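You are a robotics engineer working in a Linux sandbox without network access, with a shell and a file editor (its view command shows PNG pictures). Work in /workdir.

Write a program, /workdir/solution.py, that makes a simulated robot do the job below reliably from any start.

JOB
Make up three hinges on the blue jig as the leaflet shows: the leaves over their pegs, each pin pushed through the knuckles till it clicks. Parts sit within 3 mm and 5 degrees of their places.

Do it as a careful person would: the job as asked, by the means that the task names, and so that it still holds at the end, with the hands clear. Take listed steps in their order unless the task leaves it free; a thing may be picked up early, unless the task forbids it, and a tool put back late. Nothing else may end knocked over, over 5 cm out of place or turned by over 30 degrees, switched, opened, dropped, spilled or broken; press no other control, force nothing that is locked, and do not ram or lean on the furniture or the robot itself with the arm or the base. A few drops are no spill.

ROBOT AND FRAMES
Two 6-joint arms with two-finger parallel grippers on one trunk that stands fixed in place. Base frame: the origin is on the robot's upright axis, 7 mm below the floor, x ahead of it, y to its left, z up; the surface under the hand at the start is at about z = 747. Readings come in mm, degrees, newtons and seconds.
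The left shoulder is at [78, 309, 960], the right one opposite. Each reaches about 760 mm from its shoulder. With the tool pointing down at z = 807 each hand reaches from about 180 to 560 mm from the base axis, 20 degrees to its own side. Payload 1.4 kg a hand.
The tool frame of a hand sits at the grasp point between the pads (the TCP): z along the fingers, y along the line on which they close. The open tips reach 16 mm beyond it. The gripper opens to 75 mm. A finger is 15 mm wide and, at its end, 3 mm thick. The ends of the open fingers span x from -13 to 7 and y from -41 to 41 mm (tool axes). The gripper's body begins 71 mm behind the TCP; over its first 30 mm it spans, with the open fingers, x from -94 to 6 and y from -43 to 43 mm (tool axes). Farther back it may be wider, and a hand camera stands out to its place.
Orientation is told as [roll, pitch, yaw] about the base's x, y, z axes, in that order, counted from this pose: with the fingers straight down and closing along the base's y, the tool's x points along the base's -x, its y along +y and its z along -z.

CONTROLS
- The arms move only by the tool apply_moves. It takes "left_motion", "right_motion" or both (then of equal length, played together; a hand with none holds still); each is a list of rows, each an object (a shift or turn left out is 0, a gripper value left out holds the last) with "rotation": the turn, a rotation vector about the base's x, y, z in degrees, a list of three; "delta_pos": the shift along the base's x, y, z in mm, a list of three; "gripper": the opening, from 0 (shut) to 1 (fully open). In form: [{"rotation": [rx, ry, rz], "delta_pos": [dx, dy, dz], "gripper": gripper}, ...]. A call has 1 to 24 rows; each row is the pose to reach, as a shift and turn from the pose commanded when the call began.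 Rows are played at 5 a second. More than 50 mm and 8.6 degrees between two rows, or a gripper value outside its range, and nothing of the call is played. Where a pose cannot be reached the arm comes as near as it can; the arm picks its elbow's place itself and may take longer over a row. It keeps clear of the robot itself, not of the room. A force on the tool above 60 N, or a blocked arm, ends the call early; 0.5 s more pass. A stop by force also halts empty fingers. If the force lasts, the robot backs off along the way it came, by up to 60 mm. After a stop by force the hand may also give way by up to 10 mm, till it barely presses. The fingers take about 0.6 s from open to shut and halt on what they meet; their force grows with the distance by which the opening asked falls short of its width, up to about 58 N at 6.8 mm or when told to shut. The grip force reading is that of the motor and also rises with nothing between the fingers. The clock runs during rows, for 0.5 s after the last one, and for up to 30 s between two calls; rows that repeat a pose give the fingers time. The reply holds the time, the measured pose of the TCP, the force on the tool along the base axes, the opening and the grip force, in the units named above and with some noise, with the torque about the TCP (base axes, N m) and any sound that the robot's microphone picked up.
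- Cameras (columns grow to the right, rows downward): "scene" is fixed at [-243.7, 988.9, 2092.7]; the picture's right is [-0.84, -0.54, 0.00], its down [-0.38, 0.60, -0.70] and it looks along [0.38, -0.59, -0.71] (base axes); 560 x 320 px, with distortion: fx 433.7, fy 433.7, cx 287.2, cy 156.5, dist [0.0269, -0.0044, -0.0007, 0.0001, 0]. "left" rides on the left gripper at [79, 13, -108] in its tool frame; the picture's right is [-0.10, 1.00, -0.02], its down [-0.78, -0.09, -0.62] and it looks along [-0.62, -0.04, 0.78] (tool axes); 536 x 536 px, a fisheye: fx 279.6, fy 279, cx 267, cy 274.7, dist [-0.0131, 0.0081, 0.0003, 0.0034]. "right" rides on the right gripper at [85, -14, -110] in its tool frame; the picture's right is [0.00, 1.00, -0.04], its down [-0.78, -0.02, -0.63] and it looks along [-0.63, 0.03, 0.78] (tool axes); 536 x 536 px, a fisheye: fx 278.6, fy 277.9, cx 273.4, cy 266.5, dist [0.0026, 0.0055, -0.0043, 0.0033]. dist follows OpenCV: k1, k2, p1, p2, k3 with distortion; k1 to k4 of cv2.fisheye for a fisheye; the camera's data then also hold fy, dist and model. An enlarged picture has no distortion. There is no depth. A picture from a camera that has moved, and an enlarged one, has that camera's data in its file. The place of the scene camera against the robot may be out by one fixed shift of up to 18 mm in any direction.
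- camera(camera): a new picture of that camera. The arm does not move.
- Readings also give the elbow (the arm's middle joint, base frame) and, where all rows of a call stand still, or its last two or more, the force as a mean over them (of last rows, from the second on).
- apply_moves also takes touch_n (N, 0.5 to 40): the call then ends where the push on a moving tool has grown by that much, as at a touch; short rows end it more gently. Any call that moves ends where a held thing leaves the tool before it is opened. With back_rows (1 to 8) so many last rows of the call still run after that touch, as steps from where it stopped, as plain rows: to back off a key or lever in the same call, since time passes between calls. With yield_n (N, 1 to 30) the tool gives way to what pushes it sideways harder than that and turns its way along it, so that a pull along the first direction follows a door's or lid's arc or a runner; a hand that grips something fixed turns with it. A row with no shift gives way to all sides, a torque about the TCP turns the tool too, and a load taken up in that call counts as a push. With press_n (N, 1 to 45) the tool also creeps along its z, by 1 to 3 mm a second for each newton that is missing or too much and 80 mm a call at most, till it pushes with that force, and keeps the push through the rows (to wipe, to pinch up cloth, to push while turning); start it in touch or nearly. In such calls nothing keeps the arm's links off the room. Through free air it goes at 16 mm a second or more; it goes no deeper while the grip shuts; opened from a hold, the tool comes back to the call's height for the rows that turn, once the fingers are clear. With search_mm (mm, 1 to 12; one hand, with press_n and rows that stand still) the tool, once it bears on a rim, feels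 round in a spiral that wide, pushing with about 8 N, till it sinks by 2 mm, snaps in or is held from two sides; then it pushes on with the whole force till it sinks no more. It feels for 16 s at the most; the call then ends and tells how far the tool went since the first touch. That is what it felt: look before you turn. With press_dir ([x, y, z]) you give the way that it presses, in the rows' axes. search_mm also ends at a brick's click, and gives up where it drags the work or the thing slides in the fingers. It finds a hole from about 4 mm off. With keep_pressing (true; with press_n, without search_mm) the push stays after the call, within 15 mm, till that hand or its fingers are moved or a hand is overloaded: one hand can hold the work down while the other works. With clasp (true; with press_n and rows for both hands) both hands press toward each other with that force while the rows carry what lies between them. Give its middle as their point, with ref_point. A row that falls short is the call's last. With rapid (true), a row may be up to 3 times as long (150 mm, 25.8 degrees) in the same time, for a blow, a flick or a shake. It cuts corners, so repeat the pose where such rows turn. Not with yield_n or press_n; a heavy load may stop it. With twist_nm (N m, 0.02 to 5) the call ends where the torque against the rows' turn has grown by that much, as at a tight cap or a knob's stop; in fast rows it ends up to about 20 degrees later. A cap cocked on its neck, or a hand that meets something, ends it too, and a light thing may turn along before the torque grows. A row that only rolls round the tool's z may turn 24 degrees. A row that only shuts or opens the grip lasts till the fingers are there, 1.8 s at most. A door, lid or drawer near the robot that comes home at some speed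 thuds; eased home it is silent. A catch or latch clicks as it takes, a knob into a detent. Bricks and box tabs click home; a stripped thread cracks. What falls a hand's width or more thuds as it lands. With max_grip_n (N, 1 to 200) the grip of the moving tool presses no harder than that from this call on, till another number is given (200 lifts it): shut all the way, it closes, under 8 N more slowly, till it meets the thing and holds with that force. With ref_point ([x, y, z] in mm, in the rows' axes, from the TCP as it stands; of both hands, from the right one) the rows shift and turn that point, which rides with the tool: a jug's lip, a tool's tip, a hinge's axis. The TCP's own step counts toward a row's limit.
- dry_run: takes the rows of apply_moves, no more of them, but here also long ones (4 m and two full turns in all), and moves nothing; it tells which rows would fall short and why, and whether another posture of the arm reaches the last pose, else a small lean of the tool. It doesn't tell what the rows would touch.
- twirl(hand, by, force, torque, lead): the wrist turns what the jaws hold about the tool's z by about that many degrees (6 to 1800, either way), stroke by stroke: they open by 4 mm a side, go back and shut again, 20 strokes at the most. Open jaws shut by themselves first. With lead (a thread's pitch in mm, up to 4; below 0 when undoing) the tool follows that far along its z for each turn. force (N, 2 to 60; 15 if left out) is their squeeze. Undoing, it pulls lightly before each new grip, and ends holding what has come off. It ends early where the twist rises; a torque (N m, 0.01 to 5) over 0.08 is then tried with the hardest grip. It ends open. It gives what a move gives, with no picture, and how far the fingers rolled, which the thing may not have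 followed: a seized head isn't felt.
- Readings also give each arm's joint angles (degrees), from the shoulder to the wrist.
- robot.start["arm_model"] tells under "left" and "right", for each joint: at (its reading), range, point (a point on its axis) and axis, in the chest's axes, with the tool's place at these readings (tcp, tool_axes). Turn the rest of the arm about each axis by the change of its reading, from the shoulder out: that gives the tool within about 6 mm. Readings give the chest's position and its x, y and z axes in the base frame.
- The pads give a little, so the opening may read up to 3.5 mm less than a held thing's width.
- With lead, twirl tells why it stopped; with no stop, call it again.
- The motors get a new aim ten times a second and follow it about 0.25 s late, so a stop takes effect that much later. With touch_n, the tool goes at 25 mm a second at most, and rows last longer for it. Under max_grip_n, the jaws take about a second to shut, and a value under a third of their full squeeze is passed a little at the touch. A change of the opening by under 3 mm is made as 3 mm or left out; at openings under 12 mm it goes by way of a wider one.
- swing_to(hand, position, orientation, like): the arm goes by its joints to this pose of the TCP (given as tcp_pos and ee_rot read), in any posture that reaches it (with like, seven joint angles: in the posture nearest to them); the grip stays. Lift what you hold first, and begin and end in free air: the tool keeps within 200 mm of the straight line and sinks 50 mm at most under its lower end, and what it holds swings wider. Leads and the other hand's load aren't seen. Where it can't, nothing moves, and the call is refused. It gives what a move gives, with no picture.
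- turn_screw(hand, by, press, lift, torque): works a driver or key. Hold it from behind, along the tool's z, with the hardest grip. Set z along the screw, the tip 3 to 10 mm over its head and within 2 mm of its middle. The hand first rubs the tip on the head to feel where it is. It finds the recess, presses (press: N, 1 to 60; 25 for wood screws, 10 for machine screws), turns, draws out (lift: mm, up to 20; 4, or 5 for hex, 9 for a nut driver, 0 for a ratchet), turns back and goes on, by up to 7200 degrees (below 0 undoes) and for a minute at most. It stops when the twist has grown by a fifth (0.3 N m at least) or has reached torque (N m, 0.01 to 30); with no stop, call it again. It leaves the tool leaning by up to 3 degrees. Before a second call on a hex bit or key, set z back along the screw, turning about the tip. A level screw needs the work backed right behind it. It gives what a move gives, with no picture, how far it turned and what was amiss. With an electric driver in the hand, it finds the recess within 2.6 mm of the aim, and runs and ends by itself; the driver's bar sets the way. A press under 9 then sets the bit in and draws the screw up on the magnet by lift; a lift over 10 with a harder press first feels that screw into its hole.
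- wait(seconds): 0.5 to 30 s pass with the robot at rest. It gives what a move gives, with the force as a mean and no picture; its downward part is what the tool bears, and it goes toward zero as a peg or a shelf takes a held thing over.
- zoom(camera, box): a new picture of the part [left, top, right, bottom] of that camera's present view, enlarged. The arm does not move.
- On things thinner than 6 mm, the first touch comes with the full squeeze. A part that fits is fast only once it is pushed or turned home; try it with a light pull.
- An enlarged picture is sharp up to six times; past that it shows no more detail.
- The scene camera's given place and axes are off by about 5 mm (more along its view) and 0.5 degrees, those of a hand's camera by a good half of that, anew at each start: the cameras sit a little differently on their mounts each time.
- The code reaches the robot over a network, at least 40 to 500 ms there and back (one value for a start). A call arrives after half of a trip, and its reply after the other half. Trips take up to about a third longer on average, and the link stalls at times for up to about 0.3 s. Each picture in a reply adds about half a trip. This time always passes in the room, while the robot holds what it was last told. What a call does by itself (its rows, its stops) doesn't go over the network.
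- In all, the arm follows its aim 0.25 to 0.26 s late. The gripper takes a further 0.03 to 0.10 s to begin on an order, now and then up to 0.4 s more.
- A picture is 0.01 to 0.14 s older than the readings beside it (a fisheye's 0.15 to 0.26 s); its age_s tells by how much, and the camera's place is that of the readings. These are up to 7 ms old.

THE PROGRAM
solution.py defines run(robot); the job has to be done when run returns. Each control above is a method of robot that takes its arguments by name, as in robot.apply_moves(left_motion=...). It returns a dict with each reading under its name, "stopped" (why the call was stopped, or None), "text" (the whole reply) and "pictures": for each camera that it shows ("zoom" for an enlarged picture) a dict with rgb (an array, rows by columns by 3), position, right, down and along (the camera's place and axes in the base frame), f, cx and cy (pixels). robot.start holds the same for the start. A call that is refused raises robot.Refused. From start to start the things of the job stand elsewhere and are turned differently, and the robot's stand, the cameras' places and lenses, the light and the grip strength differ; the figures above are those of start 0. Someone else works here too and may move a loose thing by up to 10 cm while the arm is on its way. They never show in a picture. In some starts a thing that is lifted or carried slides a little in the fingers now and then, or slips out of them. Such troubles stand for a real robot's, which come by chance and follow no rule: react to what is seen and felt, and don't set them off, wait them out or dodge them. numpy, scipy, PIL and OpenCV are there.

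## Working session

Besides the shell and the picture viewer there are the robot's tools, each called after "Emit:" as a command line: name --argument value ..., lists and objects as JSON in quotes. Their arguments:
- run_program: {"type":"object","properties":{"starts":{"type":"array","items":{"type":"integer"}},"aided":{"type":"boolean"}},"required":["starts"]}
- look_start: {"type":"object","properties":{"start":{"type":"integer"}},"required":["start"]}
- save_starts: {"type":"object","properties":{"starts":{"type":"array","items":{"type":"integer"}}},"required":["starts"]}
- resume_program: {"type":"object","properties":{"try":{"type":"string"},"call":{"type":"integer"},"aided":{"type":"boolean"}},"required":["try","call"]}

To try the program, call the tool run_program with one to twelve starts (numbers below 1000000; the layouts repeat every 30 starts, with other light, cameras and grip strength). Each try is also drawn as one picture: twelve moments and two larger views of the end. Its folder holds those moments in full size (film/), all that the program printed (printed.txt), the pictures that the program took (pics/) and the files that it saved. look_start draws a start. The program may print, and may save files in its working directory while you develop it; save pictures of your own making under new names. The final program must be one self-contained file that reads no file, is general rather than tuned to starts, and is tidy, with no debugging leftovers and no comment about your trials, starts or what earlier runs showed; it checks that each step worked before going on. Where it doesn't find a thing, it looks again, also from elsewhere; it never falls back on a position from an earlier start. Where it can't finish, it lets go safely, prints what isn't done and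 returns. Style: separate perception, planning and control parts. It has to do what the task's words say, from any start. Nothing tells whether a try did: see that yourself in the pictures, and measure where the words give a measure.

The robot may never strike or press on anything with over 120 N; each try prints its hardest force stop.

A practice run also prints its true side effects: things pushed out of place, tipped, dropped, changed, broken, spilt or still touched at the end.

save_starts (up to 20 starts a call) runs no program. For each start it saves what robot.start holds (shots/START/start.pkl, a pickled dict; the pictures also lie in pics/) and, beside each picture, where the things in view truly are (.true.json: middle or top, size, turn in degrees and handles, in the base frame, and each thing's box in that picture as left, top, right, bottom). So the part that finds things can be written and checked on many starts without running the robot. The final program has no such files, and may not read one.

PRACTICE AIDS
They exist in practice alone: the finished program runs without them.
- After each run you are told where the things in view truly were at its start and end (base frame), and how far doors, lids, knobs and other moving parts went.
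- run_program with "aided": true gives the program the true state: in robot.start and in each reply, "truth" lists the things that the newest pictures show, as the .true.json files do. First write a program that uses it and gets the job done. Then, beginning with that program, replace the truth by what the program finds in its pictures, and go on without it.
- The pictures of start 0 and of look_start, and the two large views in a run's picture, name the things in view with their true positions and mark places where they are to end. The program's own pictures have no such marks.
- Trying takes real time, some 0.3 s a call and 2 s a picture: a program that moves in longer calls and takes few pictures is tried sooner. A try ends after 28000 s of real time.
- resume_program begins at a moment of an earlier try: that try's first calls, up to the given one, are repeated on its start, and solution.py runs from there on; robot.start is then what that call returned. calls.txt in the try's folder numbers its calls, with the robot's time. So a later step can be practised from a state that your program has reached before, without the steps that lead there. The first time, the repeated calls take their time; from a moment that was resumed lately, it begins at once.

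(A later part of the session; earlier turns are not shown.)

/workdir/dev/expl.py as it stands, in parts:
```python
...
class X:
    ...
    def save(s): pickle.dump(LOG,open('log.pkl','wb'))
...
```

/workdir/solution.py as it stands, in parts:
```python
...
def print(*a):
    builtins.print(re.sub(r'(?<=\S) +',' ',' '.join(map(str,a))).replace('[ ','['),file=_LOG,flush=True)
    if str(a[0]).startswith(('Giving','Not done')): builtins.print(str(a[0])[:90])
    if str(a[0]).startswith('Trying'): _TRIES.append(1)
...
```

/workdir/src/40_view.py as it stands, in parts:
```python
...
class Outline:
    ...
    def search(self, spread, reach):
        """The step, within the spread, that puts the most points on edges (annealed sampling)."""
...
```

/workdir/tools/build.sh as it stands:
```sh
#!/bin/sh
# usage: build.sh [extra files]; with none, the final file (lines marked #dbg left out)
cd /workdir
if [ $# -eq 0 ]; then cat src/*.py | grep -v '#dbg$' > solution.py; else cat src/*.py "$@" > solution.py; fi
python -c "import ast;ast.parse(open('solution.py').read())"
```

Emit:
run_program --starts '[90,92,93,97,98,102,104,107]' --aided true

```text
start 90: the program ran to its end; ended at 1027 s after 649 calls; force stops 0; side effects: none; picture: runs/022_start90/film.png
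truly, at the start (base frame, mm): two-knuckle leaf middle [534.0, -256.0, 766.0], turned -93.0 degrees; one-knuckle leaf middle [530.0, 253.0, 766.0], turned -100.0 degrees; two-knuckle leaf middle [518.0, 323.0, 766.0], turned -83.0 degrees; one-knuckle leaf middle [554.0, -342.0, 766.0], turned -78.0 degrees; two-knuckle leaf middle [541.0, 184.0, 766.0], turned -89.0 degrees; one-knuckle leaf middle [555.0, -411.0, 766.0], turned -93.0 degrees; hinge pin middle [436.0, -270.0, 766.0], turned -89.0 degrees; hinge pin middle [437.0, -312.0, 766.0], turned -89.0 degrees; hinge pin middle [438.0, -354.0, 766.0], turned -89.0 degrees
truly, at the end (base frame, mm): two-knuckle leaf middle [503.0, -123.0, 777.0], turned -89.0 degrees; one-knuckle leaf middle [499.0, 43.0, 777.0], turned -88.0 degrees; two-knuckle leaf middle [498.0, 72.0, 777.0], turned -88.0 degrees; one-knuckle leaf middle [503.0, -153.0, 777.0], turned -89.0 degrees; two-knuckle leaf middle [500.0, -25.0, 777.0], turned -88.0 degrees; one-knuckle leaf middle [501.0, -55.0, 777.0], turned -88.0 degrees; hinge pin middle [494.0, -41.0, 777.0], turned -88.0 degrees; hinge pin middle [492.0, 57.0, 777.0], turned -88.0 degrees; hinge pin middle [496.0, -138.0, 777.0], turned -89.0 degrees
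retries 6

start 92: the program ran to its end; ended at 696 s after 422 calls; force stops 0; side effects: none; picture: runs/022_start92/film.png
truly, at the start (base frame, mm): two-knuckle leaf middle [496.0, -286.0, 751.0], turned -107.0 degrees; one-knuckle leaf middle [585.0, 292.0, 751.0], turned -87.0 degrees; two-knuckle leaf middle [568.0, 213.0, 751.0], turned -99.0 degrees; one-knuckle leaf middle [485.0, -377.0, 751.0], turned -82.0 degrees; two-knuckle leaf middle [548.0, 145.0, 751.0], turned -92.0 degrees; one-knuckle leaf middle [468.0, -456.0, 751.0], turned -93.0 degrees; hinge pin middle [373.0, -285.0, 752.0], turned -99.0 degrees; hinge pin middle [367.0, -327.0, 752.0], turned -99.0 degrees; hinge pin middle [360.0, -370.0, 752.0], turned -99.0 degrees
truly, at the end (base frame, mm): two-knuckle leaf middle [464.0, -156.0, 763.0], turned -99.0 degrees; one-knuckle leaf middle [491.0, 13.0, 763.0], turned -99.0 degrees; two-knuckle leaf middle [480.0, -56.0, 763.0], turned -98.0 degrees; one-knuckle leaf middle [476.0, -87.0, 763.0], turned -99.0 degrees; two-knuckle leaf middle [496.0, 43.0, 763.0], turned -99.0 degrees; one-knuckle leaf middle [460.0, -186.0, 763.0], turned -99.0 degrees; hinge pin middle [455.0, -170.0, 763.0], turned -99.0 degrees; hinge pin middle [471.0, -71.0, 763.0], turned -98.0 degrees; hinge pin middle [487.0, 29.0, 763.0], turned -99.0 degrees
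retries 3

start 93: the program ran to its end; ended at 1110 s after 575 calls; force stops 0; side effects: none; picture: runs/022_start93/film.png
truly, at the start (base frame, mm): two-knuckle leaf middle [442.0, 485.0, 755.0], turned -73.0 degrees; one-knuckle leaf middle [576.0, -69.0, 755.0], turned -83.0 degrees; two-knuckle leaf middle [474.0, 430.0, 755.0], turned -79.0 degrees; one-knuckle leaf middle [582.0, -150.0, 755.0], turned -79.0 degrees; two-knuckle leaf middle [487.0, 359.0, 755.0], turned -79.0 degrees; one-knuckle leaf middle [595.0, -221.0, 755.0], turned -79.0 degrees; hinge pin middle [457.0, -105.0, 755.0], turned -79.0 degrees; hinge pin middle [465.0, -146.0, 755.0], turned -79.0 degrees; hinge pin middle [473.0, -189.0, 755.0], turned -79.0 degrees; hinge leaflet middle [701.0, 270.0, 877.0], turned -74.0 degrees
truly, at the end (base frame, mm): two-knuckle leaf middle [481.0, 147.0, 767.0], turned -79.0 degrees; one-knuckle leaf middle [468.0, 215.0, 767.0], turned -80.0 degrees; two-knuckle leaf middle [462.0, 245.0, 767.0], turned -80.0 degrees; one-knuckle leaf middle [487.0, 117.0, 767.0], turned -79.0 degrees; two-knuckle leaf middle [499.0, 49.0, 767.0], turned -80.0 degrees; one-knuckle leaf middle [505.0, 19.0, 767.0], turned -80.0 degrees; hinge pin middle [458.0, 229.0, 767.0], turned -79.0 degrees; hinge pin middle [495.0, 33.0, 767.0], turned -80.0 degrees; hinge pin middle [477.0, 131.0, 767.0], turned -80.0 degrees
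retries 6

start 97: the program ran to its end; ended at 1206 s after 668 calls; force stops 0; side effects: none; picture: runs/022_start97/film.png
truly, at the start (base frame, mm): two-knuckle leaf middle [580.0, 214.0, 749.0], turned -98.0 degrees; one-knuckle leaf middle [536.0, -364.0, 749.0], turned -94.0 degrees; two-knuckle leaf middle [569.0, 153.0, 749.0], turned -94.0 degrees; one-knuckle leaf middle [543.0, -429.0, 749.0], turned -85.0 degrees; two-knuckle leaf middle [574.0, 90.0, 749.0], turned -96.0 degrees; one-knuckle leaf middle [527.0, -508.0, 749.0], turned -94.0 degrees; hinge pin middle [421.0, -359.0, 750.0], turned -94.0 degrees; hinge pin middle [418.0, -404.0, 750.0], turned -94.0 degrees; hinge pin middle [416.0, -448.0, 750.0], turned -94.0 degrees; hinge leaflet middle [737.0, -115.0, 873.0], turned -92.0 degrees
truly, at the end (base frame, mm): two-knuckle leaf middle [500.0, -226.0, 762.0], turned -93.0 degrees; one-knuckle leaf middle [498.0, -258.0, 762.0], turned -94.0 degrees; two-knuckle leaf middle [513.0, -19.0, 762.0], turned -93.0 degrees; one-knuckle leaf middle [504.0, -154.0, 762.0], turned -93.0 degrees; two-knuckle leaf middle [506.0, -123.0, 762.0], turned -93.0 degrees; one-knuckle leaf middle [511.0, -51.0, 762.0], turned -94.0 degrees; hinge pin middle [492.0, -242.0, 762.0], turned -93.0 degrees; hinge pin middle [498.0, -138.0, 762.0], turned -93.0 degrees; hinge pin middle [505.0, -35.0, 762.0], turned -93.0 degrees
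retries 7

start 98: the program ran to its end; ended at 830 s after 499 calls; force stops 0; side effects: none; picture: runs/022_start98/film.png
truly, at the start (base frame, mm): two-knuckle leaf middle [624.0, -131.0, 750.0], turned -67.0 degrees; one-knuckle leaf middle [514.0, 433.0, 750.0], turned -97.0 degrees; two-knuckle leaf middle [530.0, 361.0, 750.0], turned -77.0 degrees; one-knuckle leaf middle [647.0, -206.0, 750.0], turned -89.0 degrees; two-knuckle leaf middle [534.0, 292.0, 750.0], turned -78.0 degrees; one-knuckle leaf middle [660.0, -284.0, 750.0], turned -78.0 degrees; hinge pin middle [517.0, -169.0, 751.0], turned -78.0 degrees; hinge pin middle [527.0, -214.0, 751.0], turned -78.0 degrees; hinge pin middle [536.0, -259.0, 751.0], turned -78.0 degrees
truly, at the end (base frame, mm): two-knuckle leaf middle [557.0, -24.0, 763.0], turned -78.0 degrees; one-knuckle leaf middle [518.0, 153.0, 763.0], turned -79.0 degrees; two-knuckle leaf middle [511.0, 186.0, 763.0], turned -77.0 degrees; one-knuckle leaf middle [541.0, 49.0, 763.0], turned -78.0 degrees; two-knuckle leaf middle [534.0, 80.0, 763.0], turned -78.0 degrees; one-knuckle leaf middle [564.0, -55.0, 763.0], turned -78.0 degrees; hinge pin middle [530.0, 63.0, 763.0], turned -77.0 degrees; hinge pin middle [508.0, 168.0, 763.0], turned 102.0 degrees; hinge pin middle [553.0, -42.0, 763.0], turned -78.0 degrees
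retries 5

start 102: the program ran to its end; ended at 783 s after 498 calls; force stops 0; side effects: none; picture: runs/022_start102/film.png
truly, at the start (base frame, mm): two-knuckle leaf middle [534.0, 362.0, 757.0], turned -77.0 degrees; one-knuckle leaf middle [547.0, -234.0, 757.0], turned -88.0 degrees; two-knuckle leaf middle [528.0, 284.0, 757.0], turned -88.0 degrees; one-knuckle leaf middle [547.0, -296.0, 757.0], turned -97.0 degrees; two-knuckle leaf middle [531.0, 212.0, 757.0], turned -88.0 degrees; one-knuckle leaf middle [553.0, -378.0, 757.0], turned -88.0 degrees; hinge pin middle [433.0, -241.0, 758.0], turned -88.0 degrees; hinge pin middle [434.0, -285.0, 758.0], turned -88.0 degrees; hinge pin middle [436.0, -329.0, 758.0], turned -88.0 degrees
truly, at the end (base frame, mm): two-knuckle leaf middle [497.0, -99.0, 770.0], turned -88.0 degrees; one-knuckle leaf middle [491.0, 73.0, 770.0], turned -88.0 degrees; two-knuckle leaf middle [490.0, 104.0, 770.0], turned -88.0 degrees; one-knuckle leaf middle [495.0, -28.0, 770.0], turned -88.0 degrees; two-knuckle leaf middle [493.0, 3.0, 770.0], turned -88.0 degrees; one-knuckle leaf middle [498.0, -130.0, 770.0], turned -87.0 degrees; hinge pin middle [483.0, 89.0, 770.0], turned -88.0 degrees; hinge pin middle [487.0, -13.0, 770.0], turned -88.0 degrees; hinge pin middle [491.0, -115.0, 770.0], turned -88.0 degrees
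retries 4

start 104: the program ran to its end; ended at 1162 s after 650 calls; force stops 0; side effects: none; picture: runs/022_start104/film.png
truly, at the start (base frame, mm): two-knuckle leaf middle [584.0, 187.0, 757.0], turned -117.0 degrees; one-knuckle leaf middle [450.0, -394.0, 757.0], turned -92.0 degrees; two-knuckle leaf middle [576.0, 96.0, 757.0], turned -103.0 degrees; one-knuckle leaf middle [555.0, 14.0, 757.0], turned 79.0 degrees; two-knuckle leaf middle [437.0, -546.0, 757.0], turned -84.0 degrees; one-knuckle leaf middle [437.0, -460.0, 757.0], turned 86.0 degrees; hinge pin middle [344.0, -387.0, 757.0], turned -103.0 degrees; hinge pin middle [335.0, -427.0, 757.0], turned -103.0 degrees; hinge pin middle [325.0, -467.0, 757.0], turned -103.0 degrees
truly, at the end (base frame, mm): two-knuckle leaf middle [490.0, -71.0, 768.0], turned -103.0 degrees; one-knuckle leaf middle [439.0, -290.0, 768.0], turned -104.0 degrees; two-knuckle leaf middle [468.0, -166.0, 768.0], turned -103.0 degrees; one-knuckle leaf middle [461.0, -195.0, 768.0], turned -104.0 degrees; two-knuckle leaf middle [445.0, -261.0, 768.0], turned -103.0 degrees; one-knuckle leaf middle [484.0, -100.0, 768.0], turned -104.0 degrees; hinge pin middle [458.0, -179.0, 768.0], turned -103.0 degrees; hinge pin middle [481.0, -84.0, 768.0], turned -103.0 degrees; hinge pin middle [436.0, -274.0, 768.0], turned -103.0 degrees
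retries 8

start 107: the program ran to its end; ended at 1059 s after 597 calls; force stops 0; side effects: none; picture: runs/022_start107/film.png
truly, at the start (base frame, mm): two-knuckle leaf middle [596.0, -237.0, 760.0], turned 105.0 degrees; one-knuckle leaf middle [456.0, 348.0, 760.0], turned 116.0 degrees; two-knuckle leaf middle [484.0, 279.0, 760.0], turned -75.0 degrees; one-knuckle leaf middle [631.0, -304.0, 760.0], turned -67.0 degrees; two-knuckle leaf middle [502.0, 209.0, 760.0], turned -75.0 degrees; one-knuckle leaf middle [651.0, -372.0, 760.0], turned -73.0 degrees; hinge pin middle [506.0, -257.0, 760.0], turned -75.0 degrees; hinge pin middle [516.0, -297.0, 760.0], turned -75.0 degrees; hinge pin middle [527.0, -338.0, 760.0], turned -75.0 degrees; hinge leaflet middle [726.0, 113.0, 878.0], turned -80.0 degrees
truly, at the end (base frame, mm): two-knuckle leaf middle [537.0, -99.0, 771.0], turned -75.0 degrees; one-knuckle leaf middle [519.0, -33.0, 771.0], turned -75.0 degrees; two-knuckle leaf middle [486.0, 92.0, 771.0], turned -76.0 degrees; one-knuckle leaf middle [544.0, -128.0, 771.0], turned -75.0 degrees; two-knuckle leaf middle [512.0, -4.0, 771.0], turned -75.0 degrees; one-knuckle leaf middle [494.0, 63.0, 771.0], turned -75.0 degrees; hinge pin middle [484.0, 75.0, 771.0], turned -75.0 degrees; hinge pin middle [509.0, -20.0, 771.0], turned -75.0 degrees; hinge pin middle [534.0, -115.0, 771.0], turned -75.0 degrees
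retries 4
```

```bash
cd /workdir && for d in runs/022_start*; do echo "$d snaps $(grep -c -E 'heard.*(snap|click)' $d/dev.txt)"; grep -h -E "INJECTED|Trying" $d/dev.txt | cut -c1-100 | sed 's/^/    /'; done; tools/build.sh && grep -n -i -E "#dbg|pickle|open\(|truth|debug" solution.py; wc -l solution.py; md5sum solution.py; cp solution.py dev/final_023.py
```

```text
runs/022_start102 snaps 3
    INJECTED move two-knuckle leaf 1 89 214
    Trying again: the two-knuckle leaf does not lie as it was seen
    Trying again: stopped in row 5 (right hand): the held thing left the tool; the commanded pose is now
    INJECTED move one-knuckle leaf 1 79 135
    Trying again: the one-knuckle leaf does not lie as it was seen
    INJECTED move hinge pin 1 45 166
    Trying again: the hinge pin does not lie as it was seen
runs/022_start104 snaps 3
    INJECTED move two-knuckle leaf 1 34 340
    Trying again: the two-knuckle leaf does not lie as it was seen
    Trying again: stopped in row 4 (right hand): the held thing left the tool; the commanded pose is now
    Trying again: stopped in row 8 (right hand): the held thing left the tool; the commanded pose is now
    Trying again: stopped in row 5 (right hand): the held thing left the tool; the commanded pose is now
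    INJECTED move one-knuckle leaf 1 61 312
    Trying again: stopped in row 6 (right hand): the held thing left the tool; the commanded pose is now
    Trying again: stopped in row 6 (right hand): the held thing left the tool; the commanded pose is now
    Trying again: the one-knuckle leaf does not lie as it was seen
    INJECTED move hinge pin 3 67 259
    Trying again: the hinge pin does not lie as it was seen
runs/022_start107 snaps 3
    INJECTED move two-knuckle leaf 1 76 10
    Trying again: the two-knuckle leaf does not lie as it was seen
    INJECTED move one-knuckle leaf 2 57 61
    Trying again: the one-knuckle leaf does not lie as it was seen
    Trying again: the one-knuckle leaf does not lie as it was seen
    INJECTED move hinge pin 3 78 164
    Trying again: the hinge pin does not lie as it was seen
runs/022_start90 snaps 3
    INJECTED move two-knuckle leaf 3 23 160
    Trying again: the two-knuckle leaf does not lie as it was seen
    Trying again: the two-knuckle leaf does not lie as it was seen
    Trying again: the two-knuckle leaf does not lie as it was seen
    INJECTED move one-knuckle leaf 3 29 22
    Trying again: the one-knuckle leaf does not lie as it was seen
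    Trying again: the one-knuckle leaf does not lie as it was seen
    INJECTED move hinge pin 1 59 100
    Trying again: the hinge pin does not lie as it was seen
runs/022_start92 snaps 3
    INJECTED move two-knuckle leaf 1 94 33
    Trying again: the two-knuckle leaf does not lie as it was seen
    INJECTED move one-knuckle leaf 1 45 3
    Trying again: the one-knuckle leaf does not lie as it was seen
    INJECTED move hinge pin 3 32 84
    Trying again: the hinge pin does not lie as it was seen
runs/022_start93 snaps 3
    INJECTED move two-knuckle leaf 1 18 288
    Trying again: stopped in row 6 (left hand): the held thing left the tool; the commanded pose is now 
    Trying again: the two-knuckle leaf does not lie as it was seen
    Trying again: stopped in row 6 (left hand): the held thing left the tool; the commanded pose is now 
    INJECTED move one-knuckle leaf 1 90 127
    Trying again: the one-knuckle leaf does not lie as it was seen
    Trying again: the hinge pin does not lie as it was seen
    INJECTED move hinge pin 1 47 111
    Trying again: the hinge pin does not lie as it was seen
runs/022_start97 snaps 3
    INJECTED move two-knuckle leaf 3 29 189
    Trying again: the two-knuckle leaf does not lie as it was seen
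    Trying again: the two-knuckle leaf does not lie as it was seen
    INJECTED move one-knuckle leaf 1 95 316
    Trying again: the one-knuckle leaf does not lie as it was seen
    Trying again: the one-knuckle leaf does not lie as it was seen
    Trying again: stopped in row 7 (right hand): the held thing left the tool; the commanded pose is now
    Trying again: stopped in row 6 (right hand): the held thing left the tool; the commanded pose is now
    INJECTED move hinge pin 3 42 356
    Trying again: the hinge pin does not lie as it was seen
runs/022_start98 snaps 3
    INJECTED move two-knuckle leaf 1 43 50
    Trying again: the two-knuckle leaf does not lie as it was seen
    INJECTED move one-knuckle leaf 3 69 146
    Trying again: the one-knuckle leaf does not lie as it was seen
    Trying again: the one-knuckle leaf does not lie as it was seen
    INJECTED move hinge pin 2 47 185
    Trying again: the hinge pin does not lie as it was seen
    Trying again: the hinge pin does not lie as it was seen
1865 solution.py
0c748ddc84bfa78189b2d678f83ef3be  solution.py
```

Emit:
run_program --starts '[20,21,22,23,24,25,26,27,28,29]' --aided false

```text
start 20: the program ran to its end; ended at 607 s after 411 calls; force stops 0; side effects: none; picture: runs/023_start20/film.png
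truly, at the start (base frame, mm): two-knuckle leaf middle [465.0, 535.0, 752.0], turned -70.0 degrees; one-knuckle leaf middle [488.0, 383.0, 752.0], turned -89.0 degrees; two-knuckle leaf middle [479.0, 445.0, 752.0], turned -79.0 degrees; one-knuckle leaf middle [595.0, -133.0, 752.0], turned -79.0 degrees; two-knuckle leaf middle [593.0, -49.0, 752.0], turned -67.0 degrees; one-knuckle leaf middle [609.0, -204.0, 752.0], turned -79.0 degrees; hinge pin middle [468.0, -87.0, 753.0], turned -79.0 degrees; hinge pin middle [477.0, -132.0, 753.0], turned -79.0 degrees; hinge pin middle [479.0, -165.0, 753.0], turned -72.0 degrees
truly, at the end (base frame, mm): two-knuckle leaf middle [489.0, 163.0, 765.0], turned -78.0 degrees; one-knuckle leaf middle [475.0, 235.0, 765.0], turned -79.0 degrees; two-knuckle leaf middle [468.0, 266.0, 765.0], turned -79.0 degrees; one-knuckle leaf middle [516.0, 28.0, 765.0], turned -79.0 degrees; two-knuckle leaf middle [510.0, 60.0, 765.0], turned -79.0 degrees; one-knuckle leaf middle [496.0, 131.0, 765.0], turned -79.0 degrees; hinge pin middle [464.0, 249.0, 765.0], turned -79.0 degrees; hinge pin middle [485.0, 146.0, 765.0], turned -78.0 degrees; hinge pin middle [505.0, 42.0, 765.0], turned -79.0 degrees

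start 21: the program ran to its end; ended at 717 s after 514 calls; force stops 0; side effects: none; picture: runs/023_start21/film.png
truly, at the start (base frame, mm): two-knuckle leaf middle [554.0, 214.0, 767.0], turned -96.0 degrees; one-knuckle leaf middle [546.0, 55.0, 767.0], turned 76.0 degrees; two-knuckle leaf middle [542.0, 146.0, 767.0], turned -87.0 degrees; one-knuckle leaf middle [486.0, -452.0, 767.0], turned -86.0 degrees; two-knuckle leaf middle [506.0, -368.0, 767.0], turned 102.0 degrees; one-knuckle leaf middle [481.0, -517.0, 767.0], turned -96.0 degrees; hinge pin middle [381.0, -363.0, 768.0], turned -96.0 degrees; hinge pin middle [376.0, -408.0, 768.0], turned -96.0 degrees; hinge pin middle [371.0, -454.0, 768.0], turned -96.0 degrees
truly, at the end (base frame, mm): two-knuckle leaf middle [485.0, -25.0, 781.0], turned -96.0 degrees; one-knuckle leaf middle [482.0, -57.0, 781.0], turned -97.0 degrees; two-knuckle leaf middle [474.0, -131.0, 781.0], turned -96.0 degrees; one-knuckle leaf middle [471.0, -163.0, 781.0], turned -96.0 degrees; two-knuckle leaf middle [463.0, -237.0, 781.0], turned -96.0 degrees; one-knuckle leaf middle [460.0, -269.0, 781.0], turned -95.0 degrees; hinge pin middle [454.0, -252.0, 781.0], turned -96.0 degrees; hinge pin middle [465.0, -146.0, 781.0], turned -96.0 degrees; hinge pin middle [476.0, -41.0, 781.0], turned -96.0 degrees

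start 22: the program ran to its end; ended at 889 s after 532 calls; force stops 0; side effects: none; picture: runs/023_start22/film.png
truly, at the start (base frame, mm): two-knuckle leaf middle [456.0, 393.0, 760.0], turned -96.0 degrees; one-knuckle leaf middle [566.0, -265.0, 760.0], turned -84.0 degrees; two-knuckle leaf middle [574.0, -342.0, 760.0], turned 113.0 degrees; one-knuckle leaf middle [510.0, 243.0, 760.0], turned 90.0 degrees; two-knuckle leaf middle [555.0, -192.0, 760.0], turned 100.0 degrees; one-knuckle leaf middle [477.0, 317.0, 760.0], turned 98.0 degrees; hinge pin middle [452.0, -220.0, 761.0], turned -81.0 degrees; hinge pin middle [459.0, -265.0, 761.0], turned -81.0 degrees; hinge pin middle [466.0, -310.0, 761.0], turned -81.0 degrees
truly, at the end (base frame, mm): two-knuckle leaf middle [484.0, 28.0, 773.0], turned -81.0 degrees; one-knuckle leaf middle [506.0, -109.0, 773.0], turned -82.0 degrees; two-knuckle leaf middle [500.0, -77.0, 773.0], turned -81.0 degrees; one-knuckle leaf middle [473.0, 102.0, 773.0], turned -81.0 degrees; two-knuckle leaf middle [467.0, 134.0, 773.0], turned -81.0 degrees; one-knuckle leaf middle [489.0, -3.0, 773.0], turned -81.0 degrees; hinge pin middle [496.0, -94.0, 773.0], turned -81.0 degrees; hinge pin middle [479.0, 11.0, 773.0], turned -81.0 degrees; hinge pin middle [463.0, 117.0, 773.0], turned -81.0 degrees
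Trying again: stopped in row 8 (right hand): the held thing left the tool; the commanded pose is now the measured one

start 23: the program ran to its end; ended at 854 s after 468 calls; force stops 0; side effects: none; picture: runs/023_start23/film.png
truly, at the start (base frame, mm): two-knuckle leaf middle [516.0, 337.0, 750.0], turned -80.0 degrees; one-knuckle leaf middle [528.0, 202.0, 750.0], turned -70.0 degrees; two-knuckle leaf middle [529.0, 266.0, 750.0], turned -80.0 degrees; one-knuckle leaf middle [628.0, -301.0, 750.0], turned -87.0 degrees; two-knuckle leaf middle [616.0, -237.0, 750.0], turned -73.0 degrees; one-knuckle leaf middle [643.0, -386.0, 750.0], turned -80.0 degrees; hinge pin middle [506.0, -269.0, 750.0], turned -80.0 degrees; hinge pin middle [513.0, -310.0, 750.0], turned -80.0 degrees; hinge pin middle [520.0, -351.0, 750.0], turned -80.0 degrees
truly, at the end (base frame, mm): two-knuckle leaf middle [550.0, -113.0, 761.0], turned -80.0 degrees; one-knuckle leaf middle [521.0, 49.0, 761.0], turned -80.0 degrees; two-knuckle leaf middle [516.0, 78.0, 761.0], turned -80.0 degrees; one-knuckle leaf middle [555.0, -142.0, 761.0], turned -80.0 degrees; two-knuckle leaf middle [533.0, -17.0, 761.0], turned -80.0 degrees; one-knuckle leaf middle [538.0, -47.0, 761.0], turned -81.0 degrees; hinge pin middle [546.0, -129.0, 761.0], turned -79.0 degrees; hinge pin middle [512.0, 62.0, 761.0], turned -80.0 degrees; hinge pin middle [530.0, -33.0, 761.0], turned -79.0 degrees
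Trying again: the two-knuckle leaf does not lie as it was seen
Trying again: stopped in row 4 (left hand): the held thing left the tool; the commanded pose is now the measured one
Trying again: the hinge pin does not lie as it was seen

start 24: the program ran to its end; ended at 794 s after 521 calls; force stops 0; side effects: none; picture: runs/023_start24/film.png
truly, at the start (base frame, mm): two-knuckle leaf middle [499.0, 398.0, 763.0], turned -79.0 degrees; one-knuckle leaf middle [607.0, -182.0, 763.0], turned -79.0 degrees; two-knuckle leaf middle [512.0, 327.0, 763.0], turned -79.0 degrees; one-knuckle leaf middle [617.0, -247.0, 763.0], turned -91.0 degrees; two-knuckle leaf middle [525.0, 256.0, 763.0], turned -79.0 degrees; one-knuckle leaf middle [624.0, -311.0, 763.0], turned -75.0 degrees; hinge pin middle [495.0, -207.0, 764.0], turned -79.0 degrees; hinge pin middle [503.0, -249.0, 764.0], turned -79.0 degrees; hinge pin middle [511.0, -292.0, 764.0], turned -79.0 degrees
truly, at the end (base frame, mm): two-knuckle leaf middle [500.0, 143.0, 775.0], turned -80.0 degrees; one-knuckle leaf middle [543.0, -86.0, 775.0], turned -79.0 degrees; two-knuckle leaf middle [519.0, 44.0, 775.0], turned -79.0 degrees; one-knuckle leaf middle [525.0, 13.0, 775.0], turned -79.0 degrees; two-knuckle leaf middle [538.0, -56.0, 775.0], turned -80.0 degrees; one-knuckle leaf middle [507.0, 113.0, 775.0], turned -80.0 degrees; hinge pin middle [515.0, 27.0, 775.0], turned -80.0 degrees; hinge pin middle [496.0, 127.0, 775.0], turned -79.0 degrees; hinge pin middle [534.0, -72.0, 775.0], turned -80.0 degrees
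Trying again: stopped in row 6 (right hand): the held thing left the tool; the commanded pose is now the measured one
Trying again: the hinge pin does not lie as it was seen

start 25: the program ran to its end; ended at 685 s after 461 calls; force stops 0; side effects: none; picture: runs/023_start25/film.png
truly, at the start (base frame, mm): two-knuckle leaf middle [524.0, 227.0, 753.0], turned -89.0 degrees; one-knuckle leaf middle [532.0, -363.0, 753.0], turned -89.0 degrees; two-knuckle leaf middle [542.0, -500.0, 753.0], turned 98.0 degrees; one-knuckle leaf middle [519.0, 157.0, 753.0], turned 78.0 degrees; two-knuckle leaf middle [526.0, 83.0, 753.0], turned -89.0 degrees; one-knuckle leaf middle [542.0, -424.0, 753.0], turned -97.0 degrees; hinge pin middle [418.0, -367.0, 753.0], turned -89.0 degrees; hinge pin middle [418.0, -412.0, 753.0], turned -89.0 degrees; hinge pin middle [419.0, -456.0, 753.0], turned -89.0 degrees
truly, at the end (base frame, mm): two-knuckle leaf middle [483.0, -21.0, 765.0], turned -89.0 degrees; one-knuckle leaf middle [485.0, -157.0, 765.0], turned -90.0 degrees; two-knuckle leaf middle [485.0, -229.0, 765.0], turned -89.0 degrees; one-knuckle leaf middle [484.0, -53.0, 765.0], turned -90.0 degrees; two-knuckle leaf middle [484.0, -125.0, 765.0], turned -89.0 degrees; one-knuckle leaf middle [487.0, -261.0, 765.0], turned -90.0 degrees; hinge pin middle [476.0, -37.0, 765.0], turned -89.0 degrees; hinge pin middle [479.0, -245.0, 765.0], turned -89.0 degrees; hinge pin middle [478.0, -141.0, 765.0], turned -89.0 degrees

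start 26: the program ran to its end; ended at 816 s after 466 calls; force stops 0; side effects: none; picture: runs/023_start26/film.png
truly, at the start (base frame, mm): two-knuckle leaf middle [473.0, 421.0, 758.0], turned -79.0 degrees; one-knuckle leaf middle [503.0, 349.0, 758.0], turned 92.0 degrees; two-knuckle leaf middle [617.0, -136.0, 758.0], turned 99.0 degrees; one-knuckle leaf middle [622.0, -219.0, 758.0], turned -78.0 degrees; two-knuckle leaf middle [510.0, 287.0, 758.0], turned -78.0 degrees; one-knuckle leaf middle [638.0, -289.0, 758.0], turned -78.0 degrees; hinge pin middle [495.0, -175.0, 760.0], turned -77.0 degrees; hinge pin middle [505.0, -219.0, 760.0], turned -78.0 degrees; hinge pin middle [514.0, -264.0, 760.0], turned -78.0 degrees
truly, at the end (base frame, mm): two-knuckle leaf middle [488.0, 179.0, 772.0], turned -77.0 degrees; one-knuckle leaf middle [495.0, 147.0, 772.0], turned -77.0 degrees; two-knuckle leaf middle [534.0, -29.0, 772.0], turned -78.0 degrees; one-knuckle leaf middle [541.0, -61.0, 772.0], turned -78.0 degrees; two-knuckle leaf middle [511.0, 75.0, 772.0], turned -78.0 degrees; one-knuckle leaf middle [518.0, 43.0, 772.0], turned -77.0 degrees; hinge pin middle [485.0, 161.0, 772.0], turned -77.0 degrees; hinge pin middle [507.0, 58.0, 772.0], turned -78.0 degrees; hinge pin middle [530.0, -46.0, 772.0], turned -78.0 degrees

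start 27: the program ran to its end; ended at 709 s after 450 calls; force stops 0; side effects: none; picture: runs/023_start27/film.png
truly, at the start (base frame, mm): two-knuckle leaf middle [496.0, -442.0, 750.0], turned 87.0 degrees; one-knuckle leaf middle [487.0, -364.0, 750.0], turned -85.0 degrees; two-knuckle leaf middle [574.0, 142.0, 750.0], turned -98.0 degrees; one-knuckle leaf middle [561.0, 59.0, 750.0], turned 75.0 degrees; two-knuckle leaf middle [588.0, 225.0, 750.0], turned -95.0 degrees; one-knuckle leaf middle [477.0, -512.0, 750.0], turned -98.0 degrees; hinge pin middle [384.0, -358.0, 750.0], turned -98.0 degrees; hinge pin middle [378.0, -400.0, 750.0], turned -98.0 degrees; hinge pin middle [372.0, -441.0, 750.0], turned -98.0 degrees
truly, at the end (base frame, mm): two-knuckle leaf middle [474.0, -225.0, 761.0], turned -98.0 degrees; one-knuckle leaf middle [485.0, -158.0, 761.0], turned -99.0 degrees; two-knuckle leaf middle [488.0, -128.0, 761.0], turned -98.0 degrees; one-knuckle leaf middle [470.0, -254.0, 761.0], turned -98.0 degrees; two-knuckle leaf middle [503.0, -32.0, 761.0], turned -98.0 degrees; one-knuckle leaf middle [499.0, -61.0, 761.0], turned -98.0 degrees; hinge pin middle [480.0, -142.0, 761.0], turned -99.0 degrees; hinge pin middle [493.0, -45.0, 761.0], turned -99.0 degrees; hinge pin middle [465.0, -239.0, 761.0], turned -98.0 degrees

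start 28: the program ran to its end; ended at 778 s after 431 calls; force stops 0; side effects: none; picture: runs/023_start28/film.png
truly, at the start (base frame, mm): two-knuckle leaf middle [642.0, 90.0, 760.0], turned -95.0 degrees; one-knuckle leaf middle [517.0, -472.0, 760.0], turned -103.0 degrees; two-knuckle leaf middle [480.0, -542.0, 760.0], turned -102.0 degrees; one-knuckle leaf middle [639.0, 17.0, 760.0], turned -103.0 degrees; two-knuckle leaf middle [619.0, -37.0, 760.0], turned -103.0 degrees; one-knuckle leaf middle [485.0, -612.0, 760.0], turned -103.0 degrees; hinge pin middle [404.0, -451.0, 760.0], turned -103.0 degrees; hinge pin middle [395.0, -492.0, 760.0], turned -103.0 degrees; hinge pin middle [385.0, -532.0, 760.0], turned -103.0 degrees
truly, at the end (base frame, mm): two-knuckle leaf middle [550.0, -134.0, 771.0], turned -103.0 degrees; one-knuckle leaf middle [498.0, -355.0, 771.0], turned -103.0 degrees; two-knuckle leaf middle [505.0, -326.0, 771.0], turned -103.0 degrees; one-knuckle leaf middle [543.0, -163.0, 771.0], turned -104.0 degrees; two-knuckle leaf middle [527.0, -230.0, 771.0], turned -103.0 degrees; one-knuckle leaf middle [521.0, -259.0, 771.0], turned -103.0 degrees; hinge pin middle [540.0, -147.0, 771.0], turned -103.0 degrees; hinge pin middle [495.0, -339.0, 771.0], turned -103.0 degrees; hinge pin middle [518.0, -243.0, 771.0], turned -103.0 degrees

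start 29: the program ran to its end; ended at 843 s after 544 calls; force stops 0; side effects: none; picture: runs/023_start29/film.png
truly, at the start (base frame, mm): two-knuckle leaf middle [572.0, 370.0, 757.0], turned -94.0 degrees; one-knuckle leaf middle [526.0, -203.0, 757.0], turned -86.0 degrees; two-knuckle leaf middle [567.0, 236.0, 757.0], turned -90.0 degrees; one-knuckle leaf middle [556.0, 297.0, 757.0], turned 83.0 degrees; two-knuckle leaf middle [522.0, -289.0, 757.0], turned 84.0 degrees; one-knuckle leaf middle [537.0, -361.0, 757.0], turned -94.0 degrees; hinge pin middle [420.0, -214.0, 758.0], turned -94.0 degrees; hinge pin middle [418.0, -259.0, 758.0], turned -94.0 degrees; hinge pin middle [415.0, -304.0, 758.0], turned -94.0 degrees
truly, at the end (base frame, mm): two-knuckle leaf middle [505.0, 22.0, 770.0], turned -94.0 degrees; one-knuckle leaf middle [496.0, -115.0, 770.0], turned -94.0 degrees; two-knuckle leaf middle [511.0, 127.0, 770.0], turned -94.0 degrees; one-knuckle leaf middle [510.0, 95.0, 770.0], turned -94.0 degrees; two-knuckle leaf middle [498.0, -83.0, 770.0], turned -94.0 degrees; one-knuckle leaf middle [503.0, -10.0, 770.0], turned -94.0 degrees; hinge pin middle [503.0, 111.0, 770.0], turned -93.0 degrees; hinge pin middle [490.0, -98.0, 770.0], turned -94.0 degrees; hinge pin middle [497.0, 7.0, 770.0], turned -94.0 degrees
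Trying again: stopped in row 6 (left hand): the held thing left the tool; the commanded pose is now the measured one
Trying again: stopped in row 13 (right hand): the held thing left the tool; the commanded pose is now the measured one
```

```bash
cd /workdir && md5sum solution.py dev/final_023.py && ls runs/023_start23 && head -5 runs/023_start23/calls.txt && for d in runs/023_start*; do echo "$d clicks: $(grep -c -i -E 'snap|click' $d/calls.txt) thuds: $(grep -c -i thud $d/calls.txt) printed: $(cat $d/printed.txt 2>/dev/null | wc -l)"; done
python - <<'E'
import numpy as np
# true end poses as reported: (x, y, z, turn) of two, one, two, one, two, one, pin, pin, pin
E={20:[(489,163,765,-78),(475,235,765,-79),(468,266,765,-79),(516,28,765,-79),(510,60,765,-79),(496,131,765,-79),(464,249,765,-79),(485,146,765,-78),(505,42,765,-79)],
21:[(485,-25,781,-96),(482,-57,781,-97),(474,-131,781,-96),(471,-163,781,-96),(463,-237,781,-96),(460,-269,781,-95),(454,-252,781,-96),(465,-146,781,-96),(476,-41,781,-96)],
22:[(484,28,773,-81),(506,-109,773,-82),(500,-77,773,-81),(473,102,773,-81),(467,134,773,-81),(489,-3,773,-81),(496,-94,773,-81),(479,11,773,-81),(463,117,773,-81)],
23:[(550,-113,761,-80),(521,49,761,-80),(516,78,761,-80),(555,-142,761,-80),(533,-17,761,-80),(538,-47,761,-81),(546,-129,761,-79),(512,62,761,-80),(530,-33,761,-79)],
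24:[(500,143,775,-80),(543,-86,775,-79),(519,44,775,-79),(525,13,775,-79),(538,-56,775,-80),(507,113,775,-80),(515,27,775,-80),(496,127,775,-79),(534,-72,775,-80)],
25:[(483,-21,765,-89),(485,-157,765,-90),(485,-229,765,-89),(484,-53,765,-90),(484,-125,765,-89),(487,-261,765,-90),(476,-37,765,-89),(479,-245,765,-89),(478,-141,765,-89)],
26:[(488,179,772,-77),(495,147,772,-77),(534,-29,772,-78),(541,-61,772,-78),(511,75,772,-78),(518,43,772,-77),(485,161,772,-77),(507,58,772,-78),(530,-46,772,-78)],
27:[(474,-225,761,-98),(485,-158,761,-99),(488,-128,761,-98),(470,-254,761,-98),(503,-32,761,-98),(499,-61,761,-98),(480,-142,761,-99),(493,-45,761,-99),(465,-239,761,-98)],
28:[(550,-134,771,-103),(498,-355,771,-103),(505,-326,771,-103),(543,-163,771,-104),(527,-230,771,-103),(521,-259,771,-103),(540,-147,771,-103),(495,-339,771,-103),(518,-243,771,-103)],
29:[(505,22,770,-94),(496,-115,770,-94),(511,127,770,-94),(510,95,770,-94),(498,-83,770,-94),(503,-10,770,-94),(503,111,770,-93),(490,-98,770,-94),(497,7,770,-94)]}
for s,P in E.items():
    P=np.array(P,float); a=np.radians(np.median(P[:,3])+90); R=np.array([[np.cos(a),np.sin(a)],[-np.sin(a),np.cos(a)]])
    two,one,pin=(X[np.argsort(X[:,1])][:,:2]@R.T for X in (P[0:6:2],P[1:6:2],P[6:]))
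    mid=(two+one)/2; sc=(mid[2,1]-mid[0,1])/193.1
    print(s,'scale %.3f'%sc,'z spread',np.ptp(P[:,2]),'turn spread',np.ptp(P[:,3]),
      'leaf misfit %.1f'%np.abs(two-one-[0,29.45*sc]).max(),'pin short of home',(-(pin-mid)[:,0]-6.7*sc).round(1),'pin aside %.1f'%np.abs((pin-mid)[:,1]).max())
E
```

```text
0c748ddc84bfa78189b2d678f83ef3be  solution.py
0c748ddc84bfa78189b2d678f83ef3be  dev/final_023.py
calls.txt
film
film.png
pics
printed.txt
solution.py
1 3.9 s apply_moves
2 4.0 s camera
3 7.5 s apply_moves
4 7.9 s zoom
5 9.7 s apply_moves
runs/023_start20 clicks: 0 thuds: 0 printed: 0
runs/023_start21 clicks: 0 thuds: 0 printed: 0
runs/023_start22 clicks: 0 thuds: 0 printed: 1
runs/023_start23 clicks: 0 thuds: 0 printed: 3
runs/023_start24 clicks: 0 thuds: 0 printed: 2
runs/023_start25 clicks: 0 thuds: 0 printed: 0
runs/023_start26 clicks: 0 thuds: 0 printed: 0
runs/023_start27 clicks: 0 thuds: 0 printed: 0
runs/023_start28 clicks: 0 thuds: 0 printed: 0
runs/023_start29 clicks: 0 thuds: 0 printed: 2
20 scale 1.091 z spread 0.0 turn spread 1.0 leaf misfit 1.0 pin short of home [0.9 0.2 0.3] pin aside 0.4
21 scale 1.104 z spread 0.0 turn spread 2.0 leaf misfit 0.4 pin short of home [0.2 0.2 0.1] pin aside 0.8
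22 scale 1.106 z spread 0.0 turn spread 1.0 leaf misfit 1.2 pin short of home [-0.3  0.2 -0.3] pin aside 0.3
23 scale 1.005 z spread 0.0 turn spread 2.0 leaf misfit 0.8 pin short of home [-0.1 -1.1 -0.1] pin aside 0.3
24 scale 1.048 z spread 0.0 turn spread 1.0 leaf misfit 1.7 pin short of home [-0.4  0.1  0.5] pin aside 0.3
25 scale 1.077 z spread 0.0 turn spread 1.0 leaf misfit 1.4 pin short of home [-0.2 -0.7  0.3] pin aside 0.1
26 scale 1.103 z spread 0.0 turn spread 1.0 leaf misfit 0.3 pin short of home [ 0.2  0.2 -0.6] pin aside 0.6
27 scale 1.011 z spread 0.0 turn spread 1.0 leaf misfit 1.2 pin short of home [ 0.2 -0.2  1.4] pin aside 0.5
28 scale 1.021 z spread 0.0 turn spread 1.0 leaf misfit 0.7 pin short of home [-0.2 -0.7 -0.2] pin aside 0.1
29 scale 1.090 z spread 0.0 turn spread 1.0 leaf misfit 1.2 pin short of home [-0.2 -0.2  0.2] pin aside 0.5
```

View /workdir/runs/023_start23/film.png

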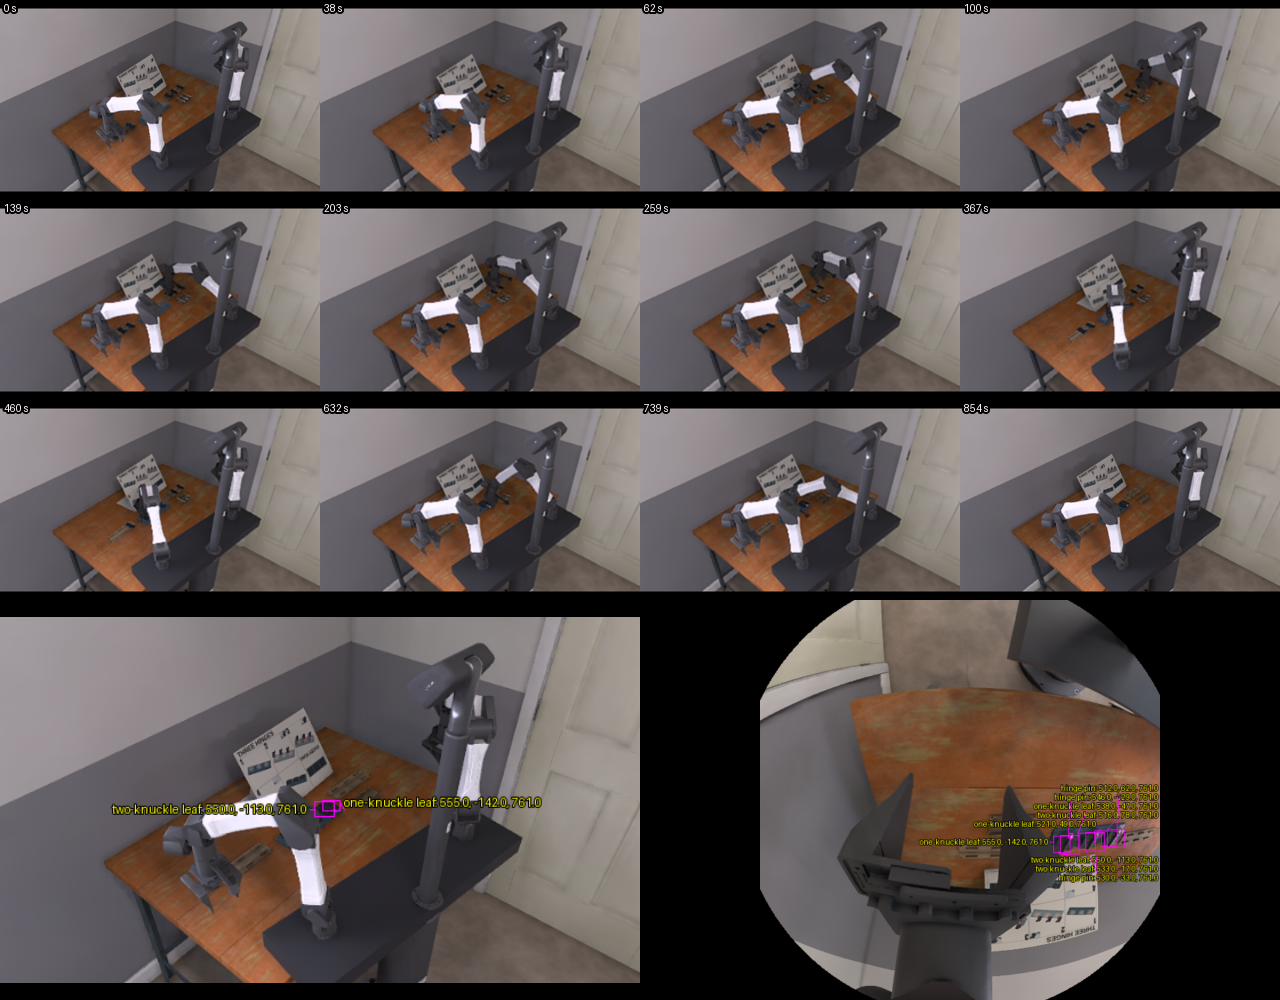

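```bash
cd /workdir && python - <<'E'
import glob,re
from PIL import Image,ImageDraw
W=400; M=Image.new('RGB',(4*W,3*W))
def last(s): return max(glob.glob(f'runs/023_start{s}/pics/*zoom*.png'),key=lambda p:int(re.search(r'/(\d+)_[^/]*$',p).group(1)))
for i,s in enumerate(range(20,30)):
    p=last(s); im=Image.open(p).convert('RGB'); print(p,im.size); im=im.resize((W,W),Image.LANCZOS)
    ImageDraw.Draw(im).text((6,6),f'start {s}',fill='yellow'); M.paste(im,(i%4*W,i//4*W))
M.save('/tmp/last.png')
Image.open(last(27)).convert('RGB').point(lambda v:min(255,int(v*1.6))).resize((1000,1000),Image.LANCZOS).save('/tmp/last27.png')
E
```

```text
runs/023_start20/pics/454_zoom.png (536, 536)
runs/023_start21/pics/562_zoom.png (536, 536)
runs/023_start22/pics/582_zoom.png (536, 536)
runs/023_start23/pics/517_zoom.png (536, 536)
runs/023_start24/pics/569_zoom.png (536, 536)
runs/023_start25/pics/509_zoom.png (536, 536)
runs/023_start26/pics/514_zoom.png (536, 536)
runs/023_start27/pics/497_zoom.png (536, 536)
runs/023_start28/pics/481_zoom.png (536, 536)
runs/023_start29/pics/594_zoom.png (536, 536)
```

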